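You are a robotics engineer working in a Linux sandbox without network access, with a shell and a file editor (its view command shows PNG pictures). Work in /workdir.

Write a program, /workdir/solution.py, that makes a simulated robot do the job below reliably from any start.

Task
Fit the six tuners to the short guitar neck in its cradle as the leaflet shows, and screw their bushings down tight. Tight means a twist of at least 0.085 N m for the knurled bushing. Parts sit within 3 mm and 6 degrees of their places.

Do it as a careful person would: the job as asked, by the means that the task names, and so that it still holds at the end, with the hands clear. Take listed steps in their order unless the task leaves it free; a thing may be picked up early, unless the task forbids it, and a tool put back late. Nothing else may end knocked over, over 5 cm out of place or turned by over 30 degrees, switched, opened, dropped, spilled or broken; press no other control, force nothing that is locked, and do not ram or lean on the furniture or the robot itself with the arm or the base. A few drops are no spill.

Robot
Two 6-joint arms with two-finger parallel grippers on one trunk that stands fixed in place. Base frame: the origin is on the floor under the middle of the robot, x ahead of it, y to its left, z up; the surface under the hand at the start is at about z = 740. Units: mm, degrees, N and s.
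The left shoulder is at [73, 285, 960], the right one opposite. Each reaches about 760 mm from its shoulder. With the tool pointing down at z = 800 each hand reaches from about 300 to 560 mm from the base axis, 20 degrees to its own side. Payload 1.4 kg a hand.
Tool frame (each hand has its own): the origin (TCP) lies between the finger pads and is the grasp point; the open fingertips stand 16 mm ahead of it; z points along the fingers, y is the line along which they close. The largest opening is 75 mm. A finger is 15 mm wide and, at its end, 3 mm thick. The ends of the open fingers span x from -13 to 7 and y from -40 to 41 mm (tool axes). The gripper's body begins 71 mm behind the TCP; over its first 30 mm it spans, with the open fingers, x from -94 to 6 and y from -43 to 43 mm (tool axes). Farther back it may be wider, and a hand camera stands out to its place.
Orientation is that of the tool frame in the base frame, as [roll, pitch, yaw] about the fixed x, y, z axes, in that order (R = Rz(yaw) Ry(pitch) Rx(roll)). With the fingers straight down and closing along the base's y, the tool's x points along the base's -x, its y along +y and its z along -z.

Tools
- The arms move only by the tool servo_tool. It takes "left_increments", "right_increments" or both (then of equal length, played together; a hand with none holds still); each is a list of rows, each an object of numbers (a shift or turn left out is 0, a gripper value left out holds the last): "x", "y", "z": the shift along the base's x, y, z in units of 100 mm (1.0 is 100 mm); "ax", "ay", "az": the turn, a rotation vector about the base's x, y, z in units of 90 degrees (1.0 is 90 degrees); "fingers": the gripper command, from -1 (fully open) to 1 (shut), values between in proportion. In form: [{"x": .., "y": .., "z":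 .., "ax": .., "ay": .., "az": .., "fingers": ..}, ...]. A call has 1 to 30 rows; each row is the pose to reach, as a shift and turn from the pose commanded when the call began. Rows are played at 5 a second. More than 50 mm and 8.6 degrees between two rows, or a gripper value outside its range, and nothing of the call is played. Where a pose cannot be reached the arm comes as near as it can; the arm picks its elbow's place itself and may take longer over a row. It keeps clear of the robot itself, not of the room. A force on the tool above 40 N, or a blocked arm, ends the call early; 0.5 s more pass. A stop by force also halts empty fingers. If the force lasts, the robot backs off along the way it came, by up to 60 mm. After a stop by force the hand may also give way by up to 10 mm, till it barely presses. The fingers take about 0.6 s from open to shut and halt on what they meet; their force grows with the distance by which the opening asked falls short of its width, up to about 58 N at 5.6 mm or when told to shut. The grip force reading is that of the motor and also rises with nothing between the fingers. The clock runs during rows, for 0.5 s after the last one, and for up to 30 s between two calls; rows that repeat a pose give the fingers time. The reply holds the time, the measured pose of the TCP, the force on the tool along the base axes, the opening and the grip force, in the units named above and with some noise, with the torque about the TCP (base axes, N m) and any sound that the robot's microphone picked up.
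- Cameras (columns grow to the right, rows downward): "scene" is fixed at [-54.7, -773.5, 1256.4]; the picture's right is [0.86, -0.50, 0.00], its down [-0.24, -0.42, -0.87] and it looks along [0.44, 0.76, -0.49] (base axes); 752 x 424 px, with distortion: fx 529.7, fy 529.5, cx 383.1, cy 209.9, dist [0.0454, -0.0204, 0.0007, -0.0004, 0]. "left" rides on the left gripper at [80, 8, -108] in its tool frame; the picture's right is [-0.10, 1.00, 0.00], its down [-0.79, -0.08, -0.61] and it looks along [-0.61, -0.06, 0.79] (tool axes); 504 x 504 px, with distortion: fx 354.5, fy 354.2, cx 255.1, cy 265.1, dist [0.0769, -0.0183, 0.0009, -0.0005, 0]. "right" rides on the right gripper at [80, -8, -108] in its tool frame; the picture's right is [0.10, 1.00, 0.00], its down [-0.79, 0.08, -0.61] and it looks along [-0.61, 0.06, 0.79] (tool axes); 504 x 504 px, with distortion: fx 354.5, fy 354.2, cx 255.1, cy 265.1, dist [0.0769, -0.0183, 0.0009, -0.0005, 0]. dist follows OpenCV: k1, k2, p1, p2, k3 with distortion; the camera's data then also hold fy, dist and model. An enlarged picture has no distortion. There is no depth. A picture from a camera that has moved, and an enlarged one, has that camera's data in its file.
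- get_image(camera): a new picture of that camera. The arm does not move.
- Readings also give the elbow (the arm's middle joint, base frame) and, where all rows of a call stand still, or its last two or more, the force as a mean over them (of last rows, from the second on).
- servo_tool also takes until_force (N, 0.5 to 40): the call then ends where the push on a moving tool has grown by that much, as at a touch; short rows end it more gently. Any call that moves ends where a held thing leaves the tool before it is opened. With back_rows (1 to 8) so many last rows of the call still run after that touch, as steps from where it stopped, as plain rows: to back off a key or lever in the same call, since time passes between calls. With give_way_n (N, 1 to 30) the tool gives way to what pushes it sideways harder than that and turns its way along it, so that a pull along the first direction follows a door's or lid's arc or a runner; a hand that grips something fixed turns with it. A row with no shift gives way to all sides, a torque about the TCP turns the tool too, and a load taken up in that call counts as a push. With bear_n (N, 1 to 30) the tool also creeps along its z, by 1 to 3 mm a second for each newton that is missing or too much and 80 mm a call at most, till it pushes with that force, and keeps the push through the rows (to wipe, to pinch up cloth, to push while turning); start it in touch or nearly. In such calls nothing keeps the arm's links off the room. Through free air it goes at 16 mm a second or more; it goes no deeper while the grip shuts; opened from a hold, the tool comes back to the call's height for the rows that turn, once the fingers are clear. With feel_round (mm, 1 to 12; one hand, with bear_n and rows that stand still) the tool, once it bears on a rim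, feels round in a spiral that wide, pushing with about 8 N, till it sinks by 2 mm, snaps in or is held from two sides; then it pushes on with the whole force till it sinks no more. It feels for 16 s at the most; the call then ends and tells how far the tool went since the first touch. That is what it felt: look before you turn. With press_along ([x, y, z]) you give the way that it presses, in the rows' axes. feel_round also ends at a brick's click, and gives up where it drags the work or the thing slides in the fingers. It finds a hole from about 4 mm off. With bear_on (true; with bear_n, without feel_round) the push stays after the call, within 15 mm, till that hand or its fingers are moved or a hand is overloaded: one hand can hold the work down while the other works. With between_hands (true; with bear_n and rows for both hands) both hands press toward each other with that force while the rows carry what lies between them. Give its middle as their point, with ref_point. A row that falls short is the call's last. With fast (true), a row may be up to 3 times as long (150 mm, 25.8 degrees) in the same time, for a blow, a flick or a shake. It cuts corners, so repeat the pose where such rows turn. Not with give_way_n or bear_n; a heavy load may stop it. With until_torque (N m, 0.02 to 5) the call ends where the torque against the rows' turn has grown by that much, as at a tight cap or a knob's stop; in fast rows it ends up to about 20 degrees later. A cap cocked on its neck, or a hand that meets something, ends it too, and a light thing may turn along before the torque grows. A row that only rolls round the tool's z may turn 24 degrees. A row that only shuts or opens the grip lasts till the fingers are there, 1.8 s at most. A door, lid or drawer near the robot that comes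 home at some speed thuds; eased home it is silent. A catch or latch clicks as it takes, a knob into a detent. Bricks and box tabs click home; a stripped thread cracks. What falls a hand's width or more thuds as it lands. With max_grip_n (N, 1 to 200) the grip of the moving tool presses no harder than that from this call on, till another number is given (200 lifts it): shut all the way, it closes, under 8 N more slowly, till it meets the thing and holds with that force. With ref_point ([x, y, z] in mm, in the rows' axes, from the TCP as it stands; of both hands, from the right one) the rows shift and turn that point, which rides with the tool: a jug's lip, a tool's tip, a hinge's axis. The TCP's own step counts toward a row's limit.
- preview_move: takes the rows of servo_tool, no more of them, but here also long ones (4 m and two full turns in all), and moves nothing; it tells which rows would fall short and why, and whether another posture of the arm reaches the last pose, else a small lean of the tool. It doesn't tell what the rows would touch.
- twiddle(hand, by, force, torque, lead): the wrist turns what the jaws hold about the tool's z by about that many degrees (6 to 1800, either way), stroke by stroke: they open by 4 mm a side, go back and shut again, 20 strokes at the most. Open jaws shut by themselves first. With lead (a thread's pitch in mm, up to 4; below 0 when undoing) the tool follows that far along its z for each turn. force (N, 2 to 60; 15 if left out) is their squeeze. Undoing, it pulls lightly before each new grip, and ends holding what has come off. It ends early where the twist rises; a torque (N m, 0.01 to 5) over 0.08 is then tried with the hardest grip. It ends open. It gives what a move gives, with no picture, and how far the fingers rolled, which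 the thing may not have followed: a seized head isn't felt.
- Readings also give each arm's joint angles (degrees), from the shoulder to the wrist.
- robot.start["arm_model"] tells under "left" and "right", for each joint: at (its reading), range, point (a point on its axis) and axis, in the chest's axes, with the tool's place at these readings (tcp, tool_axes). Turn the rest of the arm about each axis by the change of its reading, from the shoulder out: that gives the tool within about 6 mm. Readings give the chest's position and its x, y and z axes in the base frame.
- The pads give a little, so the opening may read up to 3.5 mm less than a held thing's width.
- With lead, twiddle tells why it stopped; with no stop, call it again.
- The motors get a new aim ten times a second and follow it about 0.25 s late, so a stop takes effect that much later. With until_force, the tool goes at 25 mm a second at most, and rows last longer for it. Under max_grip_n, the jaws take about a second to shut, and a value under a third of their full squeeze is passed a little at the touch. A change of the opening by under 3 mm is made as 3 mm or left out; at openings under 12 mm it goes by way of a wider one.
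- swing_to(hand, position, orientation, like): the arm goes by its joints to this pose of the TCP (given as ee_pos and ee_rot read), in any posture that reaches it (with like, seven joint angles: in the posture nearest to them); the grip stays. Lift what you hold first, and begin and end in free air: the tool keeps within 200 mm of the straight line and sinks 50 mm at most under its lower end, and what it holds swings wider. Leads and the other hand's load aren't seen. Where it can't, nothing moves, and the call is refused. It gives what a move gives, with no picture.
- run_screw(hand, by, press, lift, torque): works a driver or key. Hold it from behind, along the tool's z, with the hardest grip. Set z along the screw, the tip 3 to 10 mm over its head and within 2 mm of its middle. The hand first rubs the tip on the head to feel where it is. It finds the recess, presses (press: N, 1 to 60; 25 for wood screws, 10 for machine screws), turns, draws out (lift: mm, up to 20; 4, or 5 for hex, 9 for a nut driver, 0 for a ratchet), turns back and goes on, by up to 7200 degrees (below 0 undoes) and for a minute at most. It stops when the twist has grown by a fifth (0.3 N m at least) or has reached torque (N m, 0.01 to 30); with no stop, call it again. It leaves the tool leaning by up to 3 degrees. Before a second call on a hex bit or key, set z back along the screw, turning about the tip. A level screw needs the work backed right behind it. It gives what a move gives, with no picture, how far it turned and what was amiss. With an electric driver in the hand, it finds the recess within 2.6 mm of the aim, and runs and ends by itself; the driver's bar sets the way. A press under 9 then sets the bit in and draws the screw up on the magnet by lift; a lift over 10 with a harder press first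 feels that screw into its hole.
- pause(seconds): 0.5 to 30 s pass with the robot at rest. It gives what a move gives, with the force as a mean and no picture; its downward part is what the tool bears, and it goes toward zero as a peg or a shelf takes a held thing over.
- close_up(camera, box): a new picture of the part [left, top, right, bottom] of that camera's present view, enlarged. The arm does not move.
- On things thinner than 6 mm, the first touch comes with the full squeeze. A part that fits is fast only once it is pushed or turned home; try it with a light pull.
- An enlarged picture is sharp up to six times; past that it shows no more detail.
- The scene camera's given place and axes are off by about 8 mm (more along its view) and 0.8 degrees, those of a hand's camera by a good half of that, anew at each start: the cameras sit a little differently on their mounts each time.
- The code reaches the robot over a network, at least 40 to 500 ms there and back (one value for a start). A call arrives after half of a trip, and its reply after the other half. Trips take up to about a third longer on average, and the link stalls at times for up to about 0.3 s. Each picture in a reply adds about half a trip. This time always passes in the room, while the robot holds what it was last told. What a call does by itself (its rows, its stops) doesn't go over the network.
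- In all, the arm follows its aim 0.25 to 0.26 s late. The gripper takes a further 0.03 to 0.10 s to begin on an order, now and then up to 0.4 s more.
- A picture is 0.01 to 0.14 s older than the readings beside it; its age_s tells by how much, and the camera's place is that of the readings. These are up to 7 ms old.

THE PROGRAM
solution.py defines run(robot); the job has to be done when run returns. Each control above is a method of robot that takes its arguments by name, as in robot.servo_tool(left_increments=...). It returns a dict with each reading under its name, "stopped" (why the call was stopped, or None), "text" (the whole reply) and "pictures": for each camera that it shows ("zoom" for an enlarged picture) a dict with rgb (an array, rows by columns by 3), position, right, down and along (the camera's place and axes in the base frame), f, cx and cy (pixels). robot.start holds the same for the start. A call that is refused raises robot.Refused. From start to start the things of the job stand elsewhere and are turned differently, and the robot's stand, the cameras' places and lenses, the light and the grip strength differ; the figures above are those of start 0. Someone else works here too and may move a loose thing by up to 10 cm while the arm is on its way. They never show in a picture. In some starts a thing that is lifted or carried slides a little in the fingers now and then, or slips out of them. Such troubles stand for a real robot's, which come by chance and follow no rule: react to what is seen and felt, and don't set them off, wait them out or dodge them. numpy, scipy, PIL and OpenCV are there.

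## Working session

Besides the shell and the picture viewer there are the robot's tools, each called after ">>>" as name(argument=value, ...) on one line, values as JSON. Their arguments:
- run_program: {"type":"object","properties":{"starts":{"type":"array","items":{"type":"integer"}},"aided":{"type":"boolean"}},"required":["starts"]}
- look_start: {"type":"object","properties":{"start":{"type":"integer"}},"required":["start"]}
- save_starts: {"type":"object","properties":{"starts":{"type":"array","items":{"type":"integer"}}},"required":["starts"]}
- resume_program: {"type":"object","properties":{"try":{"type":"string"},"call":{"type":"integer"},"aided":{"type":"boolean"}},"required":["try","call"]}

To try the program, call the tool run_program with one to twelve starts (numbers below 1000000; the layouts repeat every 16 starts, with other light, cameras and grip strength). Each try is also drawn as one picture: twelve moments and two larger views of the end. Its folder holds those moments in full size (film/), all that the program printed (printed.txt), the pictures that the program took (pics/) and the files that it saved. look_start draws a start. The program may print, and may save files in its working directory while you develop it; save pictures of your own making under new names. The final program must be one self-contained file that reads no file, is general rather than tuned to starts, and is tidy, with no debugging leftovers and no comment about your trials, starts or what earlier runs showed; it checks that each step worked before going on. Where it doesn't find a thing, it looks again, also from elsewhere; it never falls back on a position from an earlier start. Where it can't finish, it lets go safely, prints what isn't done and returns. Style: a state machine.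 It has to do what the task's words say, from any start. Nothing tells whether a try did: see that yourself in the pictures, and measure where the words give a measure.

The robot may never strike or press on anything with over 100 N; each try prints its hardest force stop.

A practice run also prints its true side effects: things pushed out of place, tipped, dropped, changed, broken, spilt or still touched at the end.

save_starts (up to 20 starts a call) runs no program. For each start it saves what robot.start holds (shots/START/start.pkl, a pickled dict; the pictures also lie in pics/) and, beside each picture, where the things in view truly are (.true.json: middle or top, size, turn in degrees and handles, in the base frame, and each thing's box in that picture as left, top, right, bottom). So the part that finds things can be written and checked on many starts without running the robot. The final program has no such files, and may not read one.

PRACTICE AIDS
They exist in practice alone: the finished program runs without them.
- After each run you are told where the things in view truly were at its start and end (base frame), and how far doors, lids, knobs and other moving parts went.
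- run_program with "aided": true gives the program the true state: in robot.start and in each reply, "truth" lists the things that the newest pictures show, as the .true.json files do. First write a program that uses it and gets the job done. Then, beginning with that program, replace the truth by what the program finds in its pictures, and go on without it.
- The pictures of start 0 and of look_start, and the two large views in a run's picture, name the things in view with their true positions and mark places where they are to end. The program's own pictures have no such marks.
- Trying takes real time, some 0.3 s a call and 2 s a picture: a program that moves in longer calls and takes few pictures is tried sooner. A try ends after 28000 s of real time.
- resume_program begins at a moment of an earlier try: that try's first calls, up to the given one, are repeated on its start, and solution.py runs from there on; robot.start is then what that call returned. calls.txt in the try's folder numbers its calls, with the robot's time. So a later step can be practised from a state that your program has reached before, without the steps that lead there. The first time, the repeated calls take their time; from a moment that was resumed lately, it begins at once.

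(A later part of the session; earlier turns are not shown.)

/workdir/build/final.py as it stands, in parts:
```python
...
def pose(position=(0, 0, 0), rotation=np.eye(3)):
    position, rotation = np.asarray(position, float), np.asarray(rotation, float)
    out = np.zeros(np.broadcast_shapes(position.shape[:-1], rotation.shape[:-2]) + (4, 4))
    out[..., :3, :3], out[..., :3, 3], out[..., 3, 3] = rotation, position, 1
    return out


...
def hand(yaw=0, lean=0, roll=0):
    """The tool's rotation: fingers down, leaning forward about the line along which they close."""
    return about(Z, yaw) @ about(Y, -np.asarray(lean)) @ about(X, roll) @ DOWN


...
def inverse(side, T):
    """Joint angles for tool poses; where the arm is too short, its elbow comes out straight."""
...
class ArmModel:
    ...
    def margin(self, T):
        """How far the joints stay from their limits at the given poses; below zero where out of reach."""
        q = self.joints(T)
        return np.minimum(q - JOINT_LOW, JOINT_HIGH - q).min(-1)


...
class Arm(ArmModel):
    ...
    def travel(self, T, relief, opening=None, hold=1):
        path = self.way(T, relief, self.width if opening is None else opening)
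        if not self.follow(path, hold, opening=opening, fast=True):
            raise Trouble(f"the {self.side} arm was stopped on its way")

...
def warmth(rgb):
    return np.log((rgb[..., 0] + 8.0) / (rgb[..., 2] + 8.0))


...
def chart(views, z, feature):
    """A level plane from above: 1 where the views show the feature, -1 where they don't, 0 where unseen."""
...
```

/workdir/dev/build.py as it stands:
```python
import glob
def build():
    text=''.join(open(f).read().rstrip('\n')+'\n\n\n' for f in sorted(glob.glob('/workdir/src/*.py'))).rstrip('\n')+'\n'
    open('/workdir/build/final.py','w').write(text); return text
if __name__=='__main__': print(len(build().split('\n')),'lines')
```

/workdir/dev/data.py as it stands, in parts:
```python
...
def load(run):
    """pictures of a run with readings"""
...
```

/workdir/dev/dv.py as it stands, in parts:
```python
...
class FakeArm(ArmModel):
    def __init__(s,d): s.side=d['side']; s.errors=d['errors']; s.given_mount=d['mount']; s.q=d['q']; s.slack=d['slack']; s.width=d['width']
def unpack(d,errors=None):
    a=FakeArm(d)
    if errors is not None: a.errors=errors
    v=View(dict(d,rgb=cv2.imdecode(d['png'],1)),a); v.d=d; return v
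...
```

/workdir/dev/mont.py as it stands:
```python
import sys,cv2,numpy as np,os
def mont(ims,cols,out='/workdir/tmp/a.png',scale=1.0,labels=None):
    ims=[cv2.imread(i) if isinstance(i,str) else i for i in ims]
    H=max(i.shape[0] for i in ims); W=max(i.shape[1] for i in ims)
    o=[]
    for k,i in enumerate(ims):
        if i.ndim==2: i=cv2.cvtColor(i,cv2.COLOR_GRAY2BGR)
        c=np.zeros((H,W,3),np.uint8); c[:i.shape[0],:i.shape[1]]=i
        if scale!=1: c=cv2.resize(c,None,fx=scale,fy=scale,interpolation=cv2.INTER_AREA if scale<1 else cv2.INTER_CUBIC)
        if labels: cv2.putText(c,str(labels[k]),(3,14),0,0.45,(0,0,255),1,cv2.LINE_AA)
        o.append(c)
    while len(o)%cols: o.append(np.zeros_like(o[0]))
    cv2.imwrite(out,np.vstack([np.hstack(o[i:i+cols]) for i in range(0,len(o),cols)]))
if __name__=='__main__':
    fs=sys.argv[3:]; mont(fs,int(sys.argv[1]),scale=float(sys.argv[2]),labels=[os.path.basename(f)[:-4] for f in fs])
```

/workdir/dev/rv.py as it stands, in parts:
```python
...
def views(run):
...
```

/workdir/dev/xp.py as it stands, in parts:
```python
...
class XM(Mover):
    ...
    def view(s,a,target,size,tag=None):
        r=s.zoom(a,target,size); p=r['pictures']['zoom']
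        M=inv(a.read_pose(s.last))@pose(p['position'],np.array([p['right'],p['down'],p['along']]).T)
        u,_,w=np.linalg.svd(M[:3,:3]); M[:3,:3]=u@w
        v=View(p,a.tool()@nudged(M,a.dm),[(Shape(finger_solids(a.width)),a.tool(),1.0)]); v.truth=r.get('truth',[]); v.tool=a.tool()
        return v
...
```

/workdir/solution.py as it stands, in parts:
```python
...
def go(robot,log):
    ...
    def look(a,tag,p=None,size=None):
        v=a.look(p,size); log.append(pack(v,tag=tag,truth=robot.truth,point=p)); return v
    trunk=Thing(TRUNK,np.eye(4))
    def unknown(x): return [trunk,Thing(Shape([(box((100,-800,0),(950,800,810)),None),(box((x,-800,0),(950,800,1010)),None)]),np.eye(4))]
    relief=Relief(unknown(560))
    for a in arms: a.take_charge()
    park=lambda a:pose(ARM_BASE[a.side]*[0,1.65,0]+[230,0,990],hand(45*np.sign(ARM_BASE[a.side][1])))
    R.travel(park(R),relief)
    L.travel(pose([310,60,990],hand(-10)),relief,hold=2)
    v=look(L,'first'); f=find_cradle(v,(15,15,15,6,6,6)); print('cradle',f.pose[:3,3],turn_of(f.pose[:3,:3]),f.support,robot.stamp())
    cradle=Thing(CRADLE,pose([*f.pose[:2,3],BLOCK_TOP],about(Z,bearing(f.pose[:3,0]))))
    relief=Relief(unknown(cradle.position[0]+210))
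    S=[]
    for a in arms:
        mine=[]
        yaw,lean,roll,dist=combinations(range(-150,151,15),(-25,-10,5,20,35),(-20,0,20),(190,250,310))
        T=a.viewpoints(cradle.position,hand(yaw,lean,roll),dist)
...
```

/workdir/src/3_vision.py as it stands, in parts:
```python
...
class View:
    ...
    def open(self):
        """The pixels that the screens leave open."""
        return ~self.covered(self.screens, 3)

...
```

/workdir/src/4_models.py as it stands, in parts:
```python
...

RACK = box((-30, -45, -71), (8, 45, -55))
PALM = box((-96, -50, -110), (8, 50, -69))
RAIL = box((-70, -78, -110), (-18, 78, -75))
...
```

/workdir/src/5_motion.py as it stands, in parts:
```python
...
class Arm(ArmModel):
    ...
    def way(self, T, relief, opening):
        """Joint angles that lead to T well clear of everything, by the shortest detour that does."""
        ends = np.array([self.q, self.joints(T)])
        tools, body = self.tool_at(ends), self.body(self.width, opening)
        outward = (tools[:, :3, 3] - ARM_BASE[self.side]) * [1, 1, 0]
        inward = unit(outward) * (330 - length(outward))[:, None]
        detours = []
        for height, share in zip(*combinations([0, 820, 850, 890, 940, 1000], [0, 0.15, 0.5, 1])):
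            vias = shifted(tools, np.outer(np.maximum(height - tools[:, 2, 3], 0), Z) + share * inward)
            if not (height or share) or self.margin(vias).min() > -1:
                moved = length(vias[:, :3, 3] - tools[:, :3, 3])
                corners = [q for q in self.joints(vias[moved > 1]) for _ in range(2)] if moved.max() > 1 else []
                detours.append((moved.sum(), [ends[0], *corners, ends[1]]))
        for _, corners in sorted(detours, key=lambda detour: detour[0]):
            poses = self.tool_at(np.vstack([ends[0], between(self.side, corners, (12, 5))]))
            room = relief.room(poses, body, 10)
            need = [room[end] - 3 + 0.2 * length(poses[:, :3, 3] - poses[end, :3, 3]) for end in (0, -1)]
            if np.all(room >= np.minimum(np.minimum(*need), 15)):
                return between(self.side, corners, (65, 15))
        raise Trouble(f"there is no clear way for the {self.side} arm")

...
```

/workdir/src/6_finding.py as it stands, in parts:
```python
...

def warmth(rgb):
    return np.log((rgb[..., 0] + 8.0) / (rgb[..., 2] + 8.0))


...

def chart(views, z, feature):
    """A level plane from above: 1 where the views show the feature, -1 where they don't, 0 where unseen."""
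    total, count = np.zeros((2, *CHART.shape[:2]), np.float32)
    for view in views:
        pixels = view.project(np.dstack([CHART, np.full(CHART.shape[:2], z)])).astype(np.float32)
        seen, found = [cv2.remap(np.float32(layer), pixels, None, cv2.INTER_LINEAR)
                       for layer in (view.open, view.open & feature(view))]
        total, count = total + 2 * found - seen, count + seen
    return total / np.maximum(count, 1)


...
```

View /workdir/tmp/a.png

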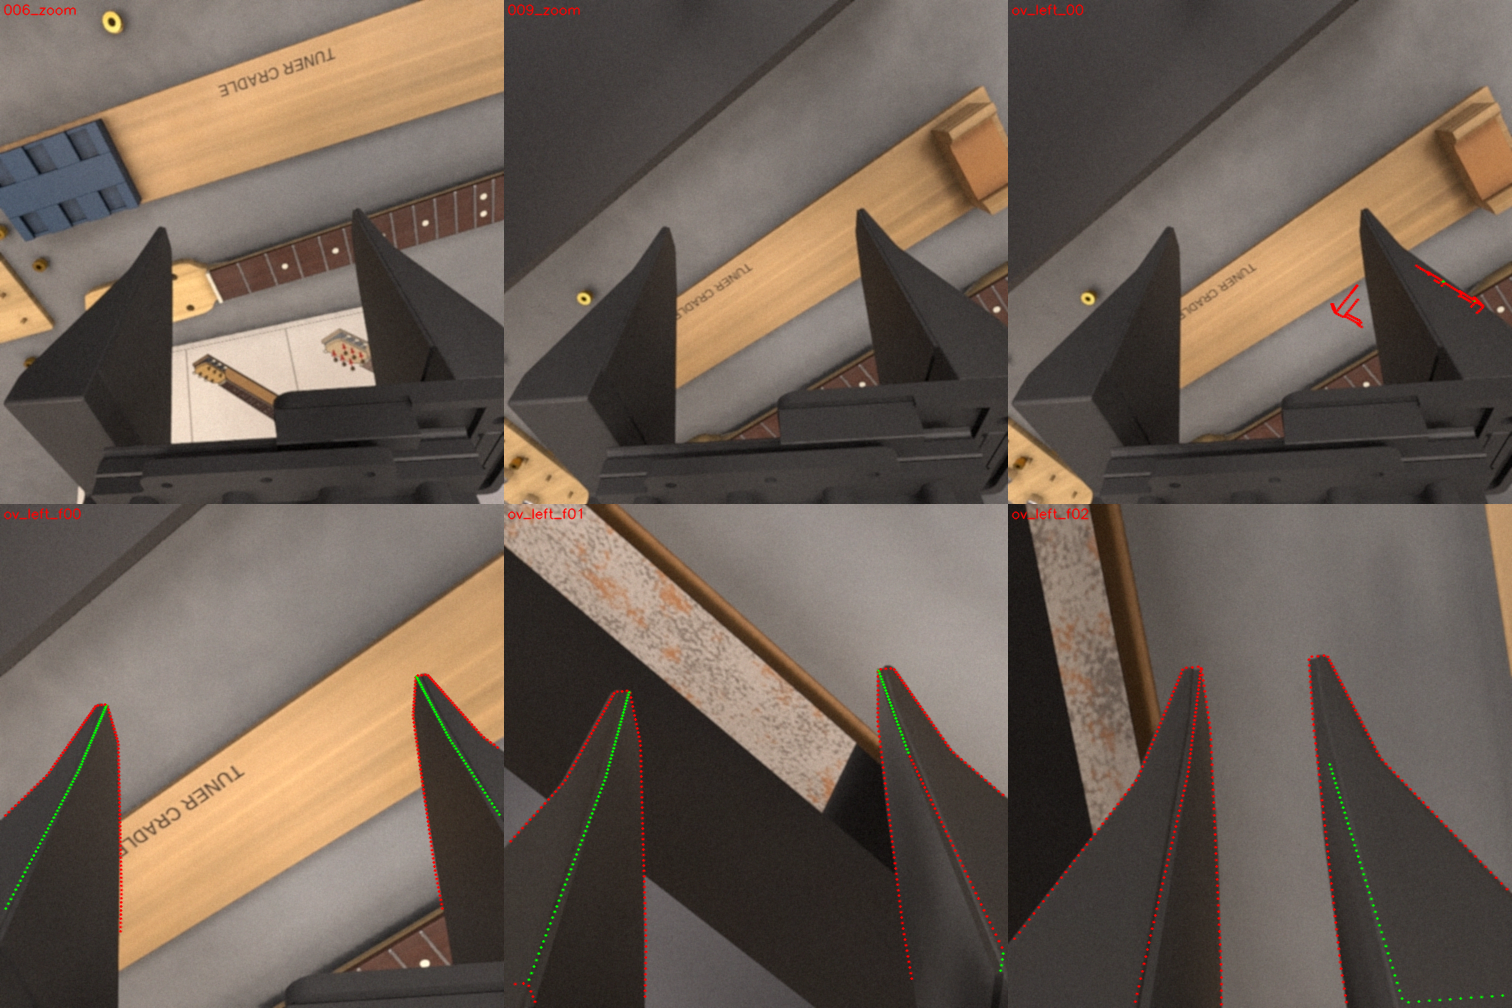

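```bash
cd /workdir/dev && cat > u1.py <<'E'
from dv import *
L=pickle.load(open('../runs/027_start0/views.pkl','rb')); v=unpack(L[0])
print(v.rgb[170,60],v.rgb[200,30],v.rgb[50,200],warmth(v.rgb)[170,60])
b=chart([v],766,blue); w=chart([v],766,wooden)
mont([v.rgb[...,::-1],np.uint8(v.open*255),np.uint8(127+127*b),np.uint8(127+127*w)],4)
import glob
for f in sorted(glob.glob('../shots/*/pics/000_left.png')):
    im=cv2.imread(f)[...,::-1]; w=cv2.blur(warmth(im),(5,5)); print(f[9:12],np.percentile(w,[.5,1,2,5,30,50,70,90,98]))
E
python3 u1.py
```

```text
[ 83  92 109] [ 78  90 106] [142 133 127] -0.25131442828090605
0/p [-0.31 -0.3  -0.28 -0.17  0.1   0.12  0.17  0.58  0.61]
1/p [-0.38 -0.37 -0.35  0.03  0.06  0.09  0.16  0.56  0.58]
10/ [-0.53 -0.52 -0.5  -0.43 -0.08 -0.05  0.04  0.43  0.46]
11/ [-0.42 -0.4  -0.34  0.02  0.04  0.08  0.18  0.57  0.62]
12/ [-0.38 -0.37 -0.34 -0.23  0.07  0.1   0.16  0.54  0.57]
13/ [-0.42 -0.4  -0.39 -0.04 -0.01  0.02  0.07  0.49  0.52]
14/ [-0.35 -0.31  0.08  0.09  0.11  0.13  0.25  0.62  0.67]
15/ [-0.27 -0.26 -0.24  0.16  0.19  0.21  0.27  0.7   0.73]
16/ [-0.24 -0.22 -0.19  0.08  0.15  0.18  0.23  0.64  0.67]
17/ [-0.41 -0.39 -0.37 -0.12  0.08  0.09  0.16  0.57  0.6 ]
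2/p [-0.39 -0.38 -0.37  0.03  0.05  0.08  0.15  0.56  0.6 ]
20/ [-0.36 -0.34 -0.33 -0.28  0.07  0.1   0.18  0.56  0.59]
22/ [-0.38 -0.37 -0.35  0.04  0.06  0.08  0.16  0.55  0.58]
26/ [-0.48 -0.47 -0.45 -0.02 -0.    0.01  0.07  0.47  0.5 ]
29/ [-0.42 -0.41 -0.33 -0.    0.03  0.08  0.17  0.55  0.6 ]
3/p [-0.37 -0.36 -0.34  0.02  0.05  0.07  0.11  0.54  0.57]
32/ [-0.41 -0.39 -0.35  0.    0.04  0.07  0.11  0.53  0.55]
33/ [-0.41 -0.4  -0.38 -0.3   0.04  0.05  0.12  0.53  0.56]
36/ [-0.41 -0.4  -0.39 -0.34  0.04  0.06  0.14  0.53  0.57]
38/ [-0.42 -0.41 -0.32 -0.01  0.01  0.04  0.15  0.51  0.56]
4/p [-0.24 -0.23 -0.2   0.09  0.15  0.18  0.23  0.63  0.66]
45/ [-0.42 -0.41 -0.33  0.01  0.03  0.06  0.18  0.54  0.59]
48/ [-0.36 -0.34 -0.33 -0.22  0.1   0.11  0.18  0.59  0.62]
5/p [-0.28 -0.27 -0.25  0.12  0.16  0.19  0.25  0.66  0.7 ]
6/p [-0.24 -0.23 -0.2   0.14  0.17  0.19  0.25  0.68  0.71]
7/p [-0.35 -0.34 -0.33 -0.2   0.08  0.1   0.15  0.57  0.59]
8/p [-0.33 -0.31 -0.29  0.06  0.08  0.1   0.17  0.57  0.6 ]
9/p [-0.38 -0.37 -0.35 -0.23  0.02  0.04  0.11  0.51  0.54]
```

View /workdir/tmp/a.png

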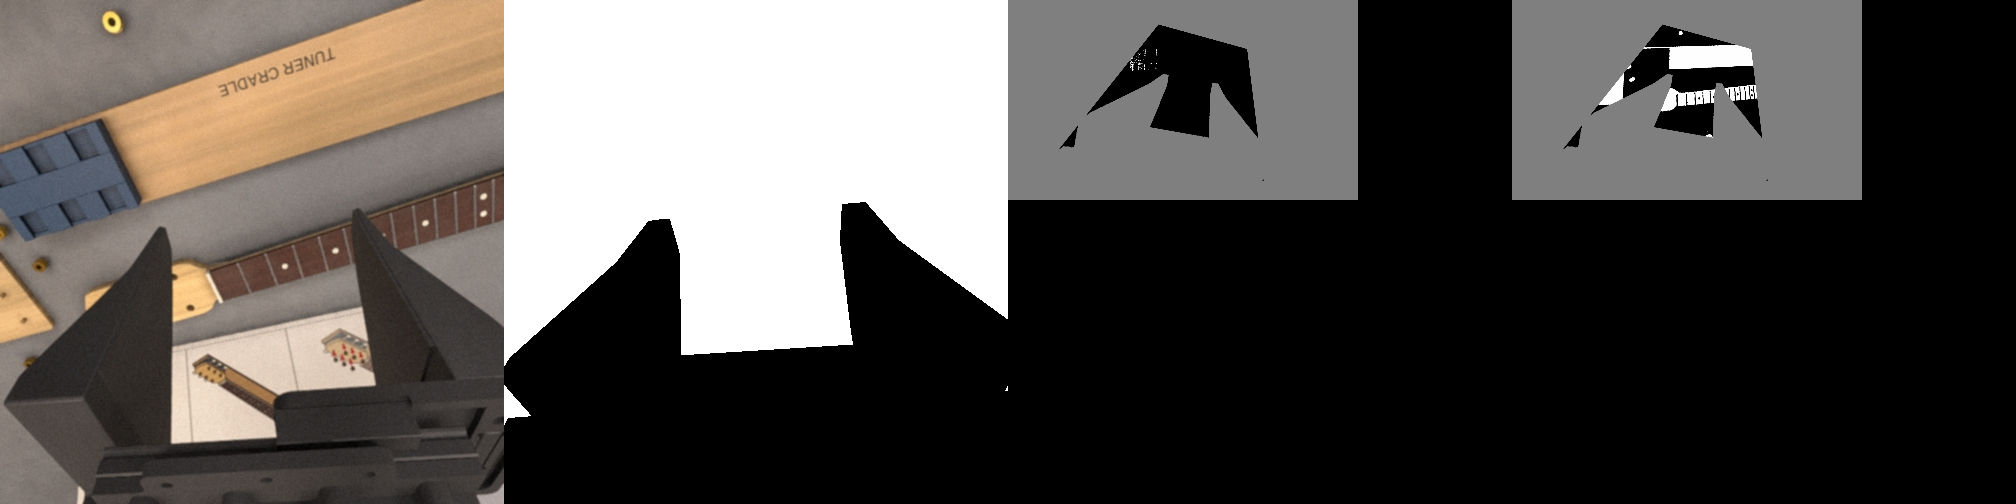

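```bash
cd /workdir && python3 - <<'E'
s=open('src/6_finding.py').read()
a=s.index('def warmth'); b=s.index('def chart')
s=s[:a]+'''def warmth(view):
    """How much warmer than grey each pixel is, with the camera's own colour cast taken out."""
    tint = [np.log((rgb[..., 0] + 8.0) / (rgb[..., 2] + 8.0)) for rgb in (view.rgb, view.arm.lens["rgb"])]
    return tint[0] - np.percentile(tint[1], 40)


def blue(view):
    return warmth(view) < -0.22


def wooden(view):
    return warmth(view) > 0.25


'''+s[b:]
open('src/6_finding.py','w').write(s)
s=open('src/4_models.py').read()
s=s.replace("(8, 45, -55)","(6, 45, -59)").replace("(8, 50, -69)","(6, 50, -70)")
open('src/4_models.py','w').write(s)
s=open('dev/dv.py').read()
s=s.replace("def unpack(d,errors=None):\n    a=FakeArm(d)","def unpack(d,errors=None,run=None):\n    a=FakeArm(d)\n    if run: a.lens=dict(rgb=cv2.imread(run+'/pics/000_%s.png'%a.side)[...,::-1])")
open('dev/dv.py','w').write(s)
s=open('solution.py').read()
s=s.replace("L.travel(pose([310,60,990],hand(-10)),relief,hold=2)","L.travel(pose([330,20,1010],hand(-10)),relief,hold=2)")
open('solution.py','w').write(s)
E
python3 dev/build.py
```

```text
845 lines
```

>>> run_program(starts=[0], aided=true)

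```text
start 0: the program crashed; ended at 5 s after 4 calls; force stops 0; side effects: none; picture: runs/028_start0/film.png
truly, at the start (base frame, mm): short guitar neck middle [472.0, 124.0, 753.0], turned -88.0 degrees; sealed tuner middle [332.0, -445.0, 760.0], turned -9.0 degrees; sealed tuner middle [625.0, -275.0, 760.0], turned -54.0 degrees; sealed tuner middle [337.0, -310.0, 769.0], turned 180.0 degrees; sealed tuner middle [397.0, -320.0, 769.0], turned -163.0 degrees; sealed tuner middle [207.0, -170.0, 760.0], turned -8.0 degrees; sealed tuner middle [526.0, -226.0, 760.0], turned -2.0 degrees; knurled bushing middle [215.0, -1.0, 746.0], turned -2.0 degrees; knurled bushing middle [347.0, -204.0, 746.0], turned 155.0 degrees; knurled bushing middle [331.0, -257.0, 755.0], turned -41.0 degrees; knurled bushing middle [396.0, -188.0, 746.0], turned -160.0 degrees; knurled bushing middle [525.0, -289.0, 746.0], turned -42.0 degrees; tuner board middle [357.0, -285.0, 749.0], turned -90.0 degrees; neck cradle middle [317.0, 120.0, 765.0], turned -90.0 degrees; red patch lead middle [439.0, -567.0, 743.0]; tuner leaflet middle [663.0, -21.0, 873.0], turned -93.0 degrees
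truly, at the end (base frame, mm): short guitar neck middle [472.0, 124.0, 753.0], turned -88.0 degrees; sealed tuner middle [332.0, -445.0, 760.0], turned -9.0 degrees; sealed tuner middle [337.0, -310.0, 769.0], turned 180.0 degrees; sealed tuner middle [397.0, -320.0, 769.0], turned -163.0 degrees; sealed tuner middle [207.0, -170.0, 760.0], turned -8.0 degrees; knurled bushing middle [215.0, -1.0, 746.0], turned -2.0 degrees; knurled bushing middle [347.0, -204.0, 746.0], turned 155.0 degrees; knurled bushing middle [331.0, -257.0, 755.0], turned -41.0 degrees; knurled bushing middle [396.0, -188.0, 746.0], turned -160.0 degrees; knurled bushing middle [525.0, -289.0, 746.0], turned -42.0 degrees; neck cradle middle [317.0, 120.0, 765.0], turned -90.0 degrees; red patch lead middle [439.0, -567.0, 743.0]; tuner board middle [357.0, -285.0, 749.0], turned -90.0 degrees; red plug middle [419.0, -650.0, 746.0], turned 90.0 degrees; tuner leaflet middle [663.0, -21.0, 873.0], turned -93.0 degrees; red plug middle [459.0, -650.0, 746.0], turned 86.0 degrees
   [4] left hand out of reach, approached as far as the arm can: row 2 (row 2: joint 4 at its end (1 is at the shoulder); short by 29.0 mm and 4.0 degrees)
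Traceback (most recent call last):
  File "solution.py", line 6, in run
    try: go(robot,log)
         ~~^^^^^^^^^^^
  File "solution.py", line 18, in go
    L.travel(pose([330,20,1010],hand(-10)),relief,hold=2)
    ~~~~~~~~^^^^^^^^^^^^^^^^^^^^^^^^^^^^^^^^^^^^^^^^^^^^^
  File "/workdir/build/final.py", line 723, in travel
    raise Trouble(f"the {self.side} arm was stopped on its way")
final.Trouble: the left arm was stopped on its way
```

```bash
cd /workdir && sed -i 's/pose(\[330,20,1010\],hand(-10))/pose([320,30,980],hand(-15,8))/' solution.py && python3 - <<'E'
s=open('/workdir/src/5_motion.py').read()
s=s.replace("if not (height or share) or self.margin(vias).min() > -1:","if self.margin(vias if height or share else T).min() > -2:")
open('/workdir/src/5_motion.py','w').write(s)
E
python3 dev/build.py; cd dev; python3 -c "
from dv import *
print(inverse('left',pose([320,30,980],hand(-15,8))),inverse('left',pose([230,495,990],hand(45))),inverse('left',pose([330,20,1010],hand(-10))))
for p in [(330,-100,950),(330,-330,950),(250,-520,950)]: print(inverse('right',pose(p,hand(0 if p[1]>-500 else -90,-45))))
for p in [(260,-100,880),(260,-330,880),(230,-480,880)]: print(inverse('right',pose(p,hand(0 if p[1]>-400 else -90,-30))))
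"
```

```text
845 lines
[-44.54  25.23  72.74  75.06  -3.93 -29.3 ] [48.35  6.63 95.29 78.07  0.    3.35] [-42.55  39.7   43.84  96.46   0.   -32.55]
[ 25.53  66.95  30.43 124.68 -17.74  18.66]
[ -4.1   50.25  62.62 112.06   2.9   -2.9 ]
[-62.74  47.87  66.23 107.53 -18.9   20.02]
[ 31.9   37.32  90.16  78.63 -15.32  28.33]
[ -5.34  27.55 106.67  75.67   2.66  -4.62]
[-60.56  31.06 100.59  75.04 -14.22  26.04]
```

```bash
cd /workdir && python3 - <<'E'
s=open('solution.py').read()
s=s.replace("for p in [(330,-100,950),(330,-330,950),(250,-520,950)]:","for p in [(260,-100,880),(280,-330,880),(250,-520,880)]:").replace("-90,-45))","-90,-30))")
open('solution.py','w').write(s)
E
```

```text
(no output)
```

>>> run_program(starts=[0], aided=true)

```text
start 0: the program ran to its end; ended at 125 s after 95 calls; force stops 0; side effects: none; picture: runs/029_start0/film.png
truly, at the start (base frame, mm): short guitar neck middle [472.0, 124.0, 753.0], turned -88.0 degrees; sealed tuner middle [332.0, -445.0, 760.0], turned -9.0 degrees; sealed tuner middle [625.0, -275.0, 760.0], turned -54.0 degrees; sealed tuner middle [337.0, -310.0, 769.0], turned 180.0 degrees; sealed tuner middle [397.0, -320.0, 769.0], turned -163.0 degrees; sealed tuner middle [207.0, -170.0, 760.0], turned -8.0 degrees; sealed tuner middle [526.0, -226.0, 760.0], turned -2.0 degrees; knurled bushing middle [215.0, -1.0, 746.0], turned -2.0 degrees; knurled bushing middle [347.0, -204.0, 746.0], turned 155.0 degrees; knurled bushing middle [331.0, -257.0, 755.0], turned -41.0 degrees; knurled bushing middle [396.0, -188.0, 746.0], turned -160.0 degrees; knurled bushing middle [525.0, -289.0, 746.0], turned -42.0 degrees; tuner board middle [357.0, -285.0, 749.0], turned -90.0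 degrees; neck cradle middle [317.0, 120.0, 765.0], turned -90.0 degrees; red patch lead middle [439.0, -567.0, 743.0]; tuner leaflet middle [663.0, -21.0, 873.0], turned -93.0 degrees
truly, at the end (base frame, mm): short guitar neck middle [472.0, 124.0, 753.0], turned -88.0 degrees; sealed tuner middle [332.0, -445.0, 760.0], turned -9.0 degrees; sealed tuner middle [625.0, -275.0, 760.0], turned -54.0 degrees; sealed tuner middle [337.0, -310.0, 769.0], turned 180.0 degrees; sealed tuner middle [397.0, -320.0, 769.0], turned -163.0 degrees; sealed tuner middle [207.0, -170.0, 760.0], turned -8.0 degrees; sealed tuner middle [526.0, -226.0, 760.0], turned -2.0 degrees; knurled bushing middle [215.0, -1.0, 746.0], turned -2.0 degrees; knurled bushing middle [178.0, -236.0, 746.0], turned 95.0 degrees; knurled bushing middle [347.0, -204.0, 746.0], turned 155.0 degrees; knurled bushing middle [331.0, -257.0, 755.0], turned -41.0 degrees; knurled bushing middle [396.0, -188.0, 746.0], turned -160.0 degrees; knurled bushing middle [525.0, -289.0, 746.0], turned -42.0 degrees; tuner board middle [357.0, -285.0, 749.0], turned -90.0 degrees; neck cradle middle [317.0, 120.0, 765.0], turned -90.0 degrees; tuner leaflet middle [663.0, -21.0, 873.0], turned -93.0 degrees
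truly, parts that move: shipping box right front ear turns from 90 (shut) to 0 (open) degrees: -0 at the start, -0 to -0 on the way, -0 at the end; shipping box right side turns from 90 (shut) to 0 (open) degrees: 0 at the start, 0 to 0 on the way, 0 at the end
  11. 102.  68.  20. 104.] pred err [ 0.76 -0.86  0.2   0.2   1.    0.14] sup 0.61 misfit max 7.9 [48 t=69 real=74 pics=25]
  6 [ 61.  36.  85.  74.  18. -42.] pred err [-0.24  2.46  1.65  1.58  0.91  0.38] sup 0.68 misfit max 8.5 [50 t=73 real=78 pics=26]
  7 [ 71.   7. 111.  63.  25. -78.] pred err [0.73 2.87 1.73 1.01 0.89 0.15] sup 0.68 misfit max 11.8 [52 t=76 real=81 pics=27]
  8 [ 75. -24. 142.  43.  29. -83.] pred err [0.81 2.59 0.45 0.41 0.94 0.11] sup 0.65 misfit max 11.3 [54 t=78 real=85 pics=28]
  9 [ 14. -21. 136.  47. -23. -99.] pred err [-1.68  1.04 -0.55  0.19  0.44  0.43] sup 0.58 misfit max 12.5 [56 t=81 real=88 pics=29]
  10 [ 25.  32.  88.  75. -21. -87.] pred err [-0.23 -0.44 -1.11  1.02  0.7  -0.05] sup 0.63 misfit max 12.2 [58 t=84 real=92 pics=30]
  11 [ 12.  34.  93.  73. -22.  78.] pred err [-1.16 -0.73  0.89  0.6   0.07 -0.01] sup 0.68 misfit max 11.7 [60 t=88 real=96 pics=31]
right errors [ 0.02 -0.78  0.95  2.22 -0.67 -0.22  0.    0.12  0.06  1.05  1.39 -0.    1.02 -0.01  0.66  2.82 -0.92 -4.23 -0.51 -0.07  0.22] cradle [ 300.93 -101.86  770.6 ] 0.9258906745652556 lag [0.06 0.17 0.14 0.53 0.45 0.5 ]
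[ 6.91  3.97  5.4   2.03  5.7   2.56  6.5   4.42  2.53  2.71  7.96  6.15  3.89  3.97  6.42  5.81  1.88  8.88  2.9   3.37  3.61  2.68  5.02 11.73  6.81  5.39  7.64  5.99  9.22  2.93]
[{'name': 'neck cradle', 'centre': [317.0, 120.0, 765.0], 'size': [590.0, 90.0, 50.0], 'yaw': -90.0, 'tilt': 0, 'foot_top_z': [740.0, 790.0]}]
(178, -236, 762) 0 right hand would fall short: row 1 (row 1: the arm would meet the robot's body; short by 19.0 mm and 0.0 degrees; no clear posture reaches the last pose from here; it does with the tool turned by [-11.0, 11.0, 0.0] degrees about the base axes)
(178, -100, 762) 0 every row is in reach
(178, -100, 762) 90 right hand would fall short: row 1 (row 1: the arm would meet the robot's body; short by 93.0 mm and 24.0 degrees; no clear posture reaches the last pose from here)
(200, -100, 762) 90 right hand would fall short: row 1 (row 1: the arm would meet the robot's body; short by 56.0 mm and 15.0 degrees; no clear posture reaches the last pose from here; it does with the tool turned by [-21.0, 21.0, 0.0] degrees about the base axes)
(230, -100, 762) 90 every row is in reach
(230, -100, 762) 0 every row is in reach
(260, -100, 762) 0 every row is in reach
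view hand [ 334.84   -2.89 1130.59] 25.383333207651688
view hand [ 268.41  -63.63 1184.45] -20.0
view hand [ 378.8    65.23 1063.97] 19.13068200748903
```

```bash
cd /workdir && head -42 runs/029_start0/printed.txt; python3 dev/mont.py 4 1 runs/029_start0/ov_left_0[0-3].png runs/029_start0/ov_right_0[0-3].png runs/029_start0/ov_left_f0[12].png runs/029_start0/ov_right_f0[12].png
```

```text
cradle [ 332.64 -139.35  782.58] [-5.38 -4.4   1.14] 0.5356695007856708 [5 t=6 real=8 pics=1]
left 92 candidates
  fingers [ 1.9   1.85 -1.48 -0.75  0.19  0.29] 0.8133873694128106
  0 [-58.  26.  84.  50.   1.   2.] pred err [-13.61  -3.87  15.73  -6.6   -2.76   0.11] sup 0.57 misfit max 37.7 [8 t=11 real=17 pics=3]
  fingers [ 1.45 -1.59 -1.08 -0.01  0.56  0.02] 0.5475624717286582
  1 [-54.  12. 105.  35.  10.  60.] pred err [-0.33  3.93  5.47 -3.37 -2.83  0.81] sup 0.61 misfit max 37.7 [11 t=16 real=21 pics=5]
  fingers [-1.08 -1.05 -1.32  0.62 -0.01 -0.17] 0.406738894419563
  2 [-45.  22.  89.  52.  25.  99.] pred err [  1.26   4.57 -10.62  -1.74  -3.02  -0.22] sup 0.62 misfit max 13.4 [14 t=19 real=24 pics=7]
  3 [-53.  37.  74.  55.  18.  65.] pred err [-1.36 -1.18 -1.63  0.13 -0.48 -0.17] sup 0.60 misfit max 6.4 [16 t=22 real=26 pics=8]
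  4 [-38.  44.  76.  52.  31. -59.] pred err [ 0.96  1.34  0.17 -0.22 -0.26 -0.12] sup 0.60 misfit max 5.7 [18 t=25 real=29 pics=9]
  5 [-45.  22.  91.  48.  18. -65.] pred err [ 0.18  0.72  0.79 -0.09  0.12 -0.07] sup 0.62 misfit max 5.5 [20 t=27 real=31 pics=10]
  6 [-42.  31.  98.  23.  25. -97.] pred err [-0.15  1.25  0.83  0.81  0.18 -0.06] sup 0.60 misfit max 6.4 [22 t=29 real=33 pics=11]
  7 [-68.  19.  97.  33. -17. -77.] pred err [-0.36  0.32  0.6  -0.02  1.1  -0.17] sup 0.58 misfit max 7.2 [24 t=32 real=35 pics=12]
  8 [ -70.   38.   77.   47.  -27. -110.] pred err [-2.59 -0.25  0.14 -0.13  1.28 -0.35] sup 0.59 misfit max 7.3 [26 t=34 real=38 pics=13]
  9 [-79.  31.  84.  46. -30.  77.] pred err [-1.62 -0.51  1.49  0.97  0.35  0.04] sup 0.70 misfit max 7.3 [28 t=39 real=41 pics=14]
  10 [-80.  48.  54.  68. -32.  59.] pred err [-1.53 -1.1   1.13  0.12 -0.09  0.03] sup 0.62 misfit max 8.2 [30 t=41 real=43 pics=15]
  11 [-70.  61.  35.  72. -20.   4.] pred err [-0.37 -2.72  1.86 -0.06  0.57 -0.23] sup 0.51 misfit max 7.9 [32 t=43 real=46 pics=16]
left errors [-0.15  0.2   0.14  5.95  0.71  2.05 -0.    0.05 -0.09  0.42  0.6   0.    0.    0.   -4.5  -1.67 -3.24 -2.43 -0.53  0.48  0.26] cradle [ 289.41 -109.34  770.6 ] -0.8669300338793462 lag [0.09 0.2  0.25 0.5  0.63 0.59]
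[6.89 3.98 5.45 2.07 5.7  2.6  6.54 4.44 2.57 2.75 7.92 6.11 3.94 3.99 6.23]
right 176 candidates
  fingers [ 1.91  2.35 -4.03 -0.11 -0.38  0.5 ] 0.8291684438810574
  0 [ 38.   2. 110.  64.  -1.  -8.] pred err [37.34 21.14  2.77  1.54 -2.93  1.65] sup 0.57 misfit max 19.9 [36 t=52 real=58 pics=18]
  fingers [-0.04  3.4  -3.5  -0.23 -0.4   0.23] 0.7624388590255072
  1 [  8.  10. 109.  62. -26. -58.] pred err [-0.26 10.54 -1.15  0.57  1.02  0.63] sup 0.59 misfit max 8.3 [39 t=57 real=61 pics=20]
  fingers [ 0.37  0.56 -2.39  0.17  0.02  0.82] 0.7348735516827927
  2 [  5.  10. 127.  39. -31.  54.] pred err [-0.75 -1.87  0.25 -0.25  0.21  0.17] sup 0.60 misfit max 8.0 [42 t=61 real=66 pics=22]
  3 [  8. -28. 144.  41. -26.  91.] pred err [-4.3   1.41 -3.44  0.39  1.39  0.23] sup 0.69 misfit max 8.0 [44 t=64 real=68 pics=23]
  4 [ 40. -23. 134.  45.   3.  82.] pred err [-1.35  1.89  0.04  0.89  0.69  0.12] sup 0.58 misfit max 7.9 [46 t=66 real=71 pics=24]
  5 [ 59.  11. 102.  68.  20. 104.] pred err [ 0.76 -0.86  0.2   0.2   1.    0.14] sup 0.61 misfit max 7.9 [48 t=69 real=74 pics=25]
  6 [ 61.  36.  85.  74.  18. -42.] pred err [-0.24  2.46  1.65  1.58  0.91  0.38] sup 0.68 misfit max 8.5 [50 t=73 real=78 pics=26]
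  7 [ 71.   7. 111.  63.  25. -78.] pred err [0.73 2.87 1.73 1.01 0.89 0.15] sup 0.68 misfit max 11.8 [52 t=76 real=81 pics=27]
  8 [ 75. -24. 142.  43.  29. -83.] pred err [0.81 2.59 0.45 0.41 0.94 0.11] sup 0.65 misfit max 11.3 [54 t=78 real=85 pics=28]
  9 [ 14. -21. 136.  47. -23. -99.] pred err [-1.68  1.04 -0.55  0.19  0.44  0.43] sup 0.58 misfit max 12.5 [56 t=81 real=88 pics=29]
  10 [ 25.  32.  88.  75. -21. -87.] pred err [-0.23 -0.44 -1.11  1.02  0.7  -0.05] sup 0.63 misfit max 12.2 [58 t=84 real=92 pics=30]
  11 [ 12.  34.  93.  73. -22.  78.] pred err [-1.16 -0.73  0.89  0.6   0.07 -0.01] sup 0.68 misfit max 11.7 [60 t=88 real=96 pics=31]
right errors [ 0.02 -0.78  0.95  2.22 -0.67 -0.22  0.    0.12  0.06  1.05  1.39 -0.    1.02 -0.01  0.66  2.82 -0.92 -4.23 -0.51 -0.07  0.22] cradle [ 300.93 -101.86  770.6 ] 0.9258906745652556 lag [0.06 0.17 0.14 0.53 0.45 0.5 ]
[ 6.91  3.97  5.4   2.03  5.7   2.56  6.5   4.42  2.53  2.71  7.96  6.15  3.89  3.97  6.42  5.81  1.88  8.88  2.9   3.37  3.61  2.68  5.02 11.73  6.81  5.39  7.64  5.99  9.22  2.93]
[{'name': 'neck cradle', 'centre': [317.0, 120.0, 765.0], 'size': [590.0, 90.0, 50.0], 'yaw': -90.0, 'tilt': 0, 'foot_top_z': [740.0, 790.0]}]
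(178, -236, 762) 0 right hand would fall short: row 1 (row 1: the arm would meet the robot's body; short by 19.0 mm and 0.0 degrees; no clear posture reaches the last pose from here; it does with the tool turned by [-11.0, 11.0, 0.0] degrees about the base axes)
(178, -100, 762) 0 every row is in reach
(178, -100, 762) 90 right hand would fall short: row 1 (row 1: the arm would meet the robot's body; short by 93.0 mm and 24.0 degrees; no clear posture reaches the last pose from here)
(200, -100, 762) 90 right hand would fall short: row 1 (row 1: the arm would meet the robot's body; short by 56.0 mm and 15.0 degrees; no clear posture reaches the last pose from here; it does with the tool turned by [-21.0, 21.0, 0.0] degrees about the base axes)
```

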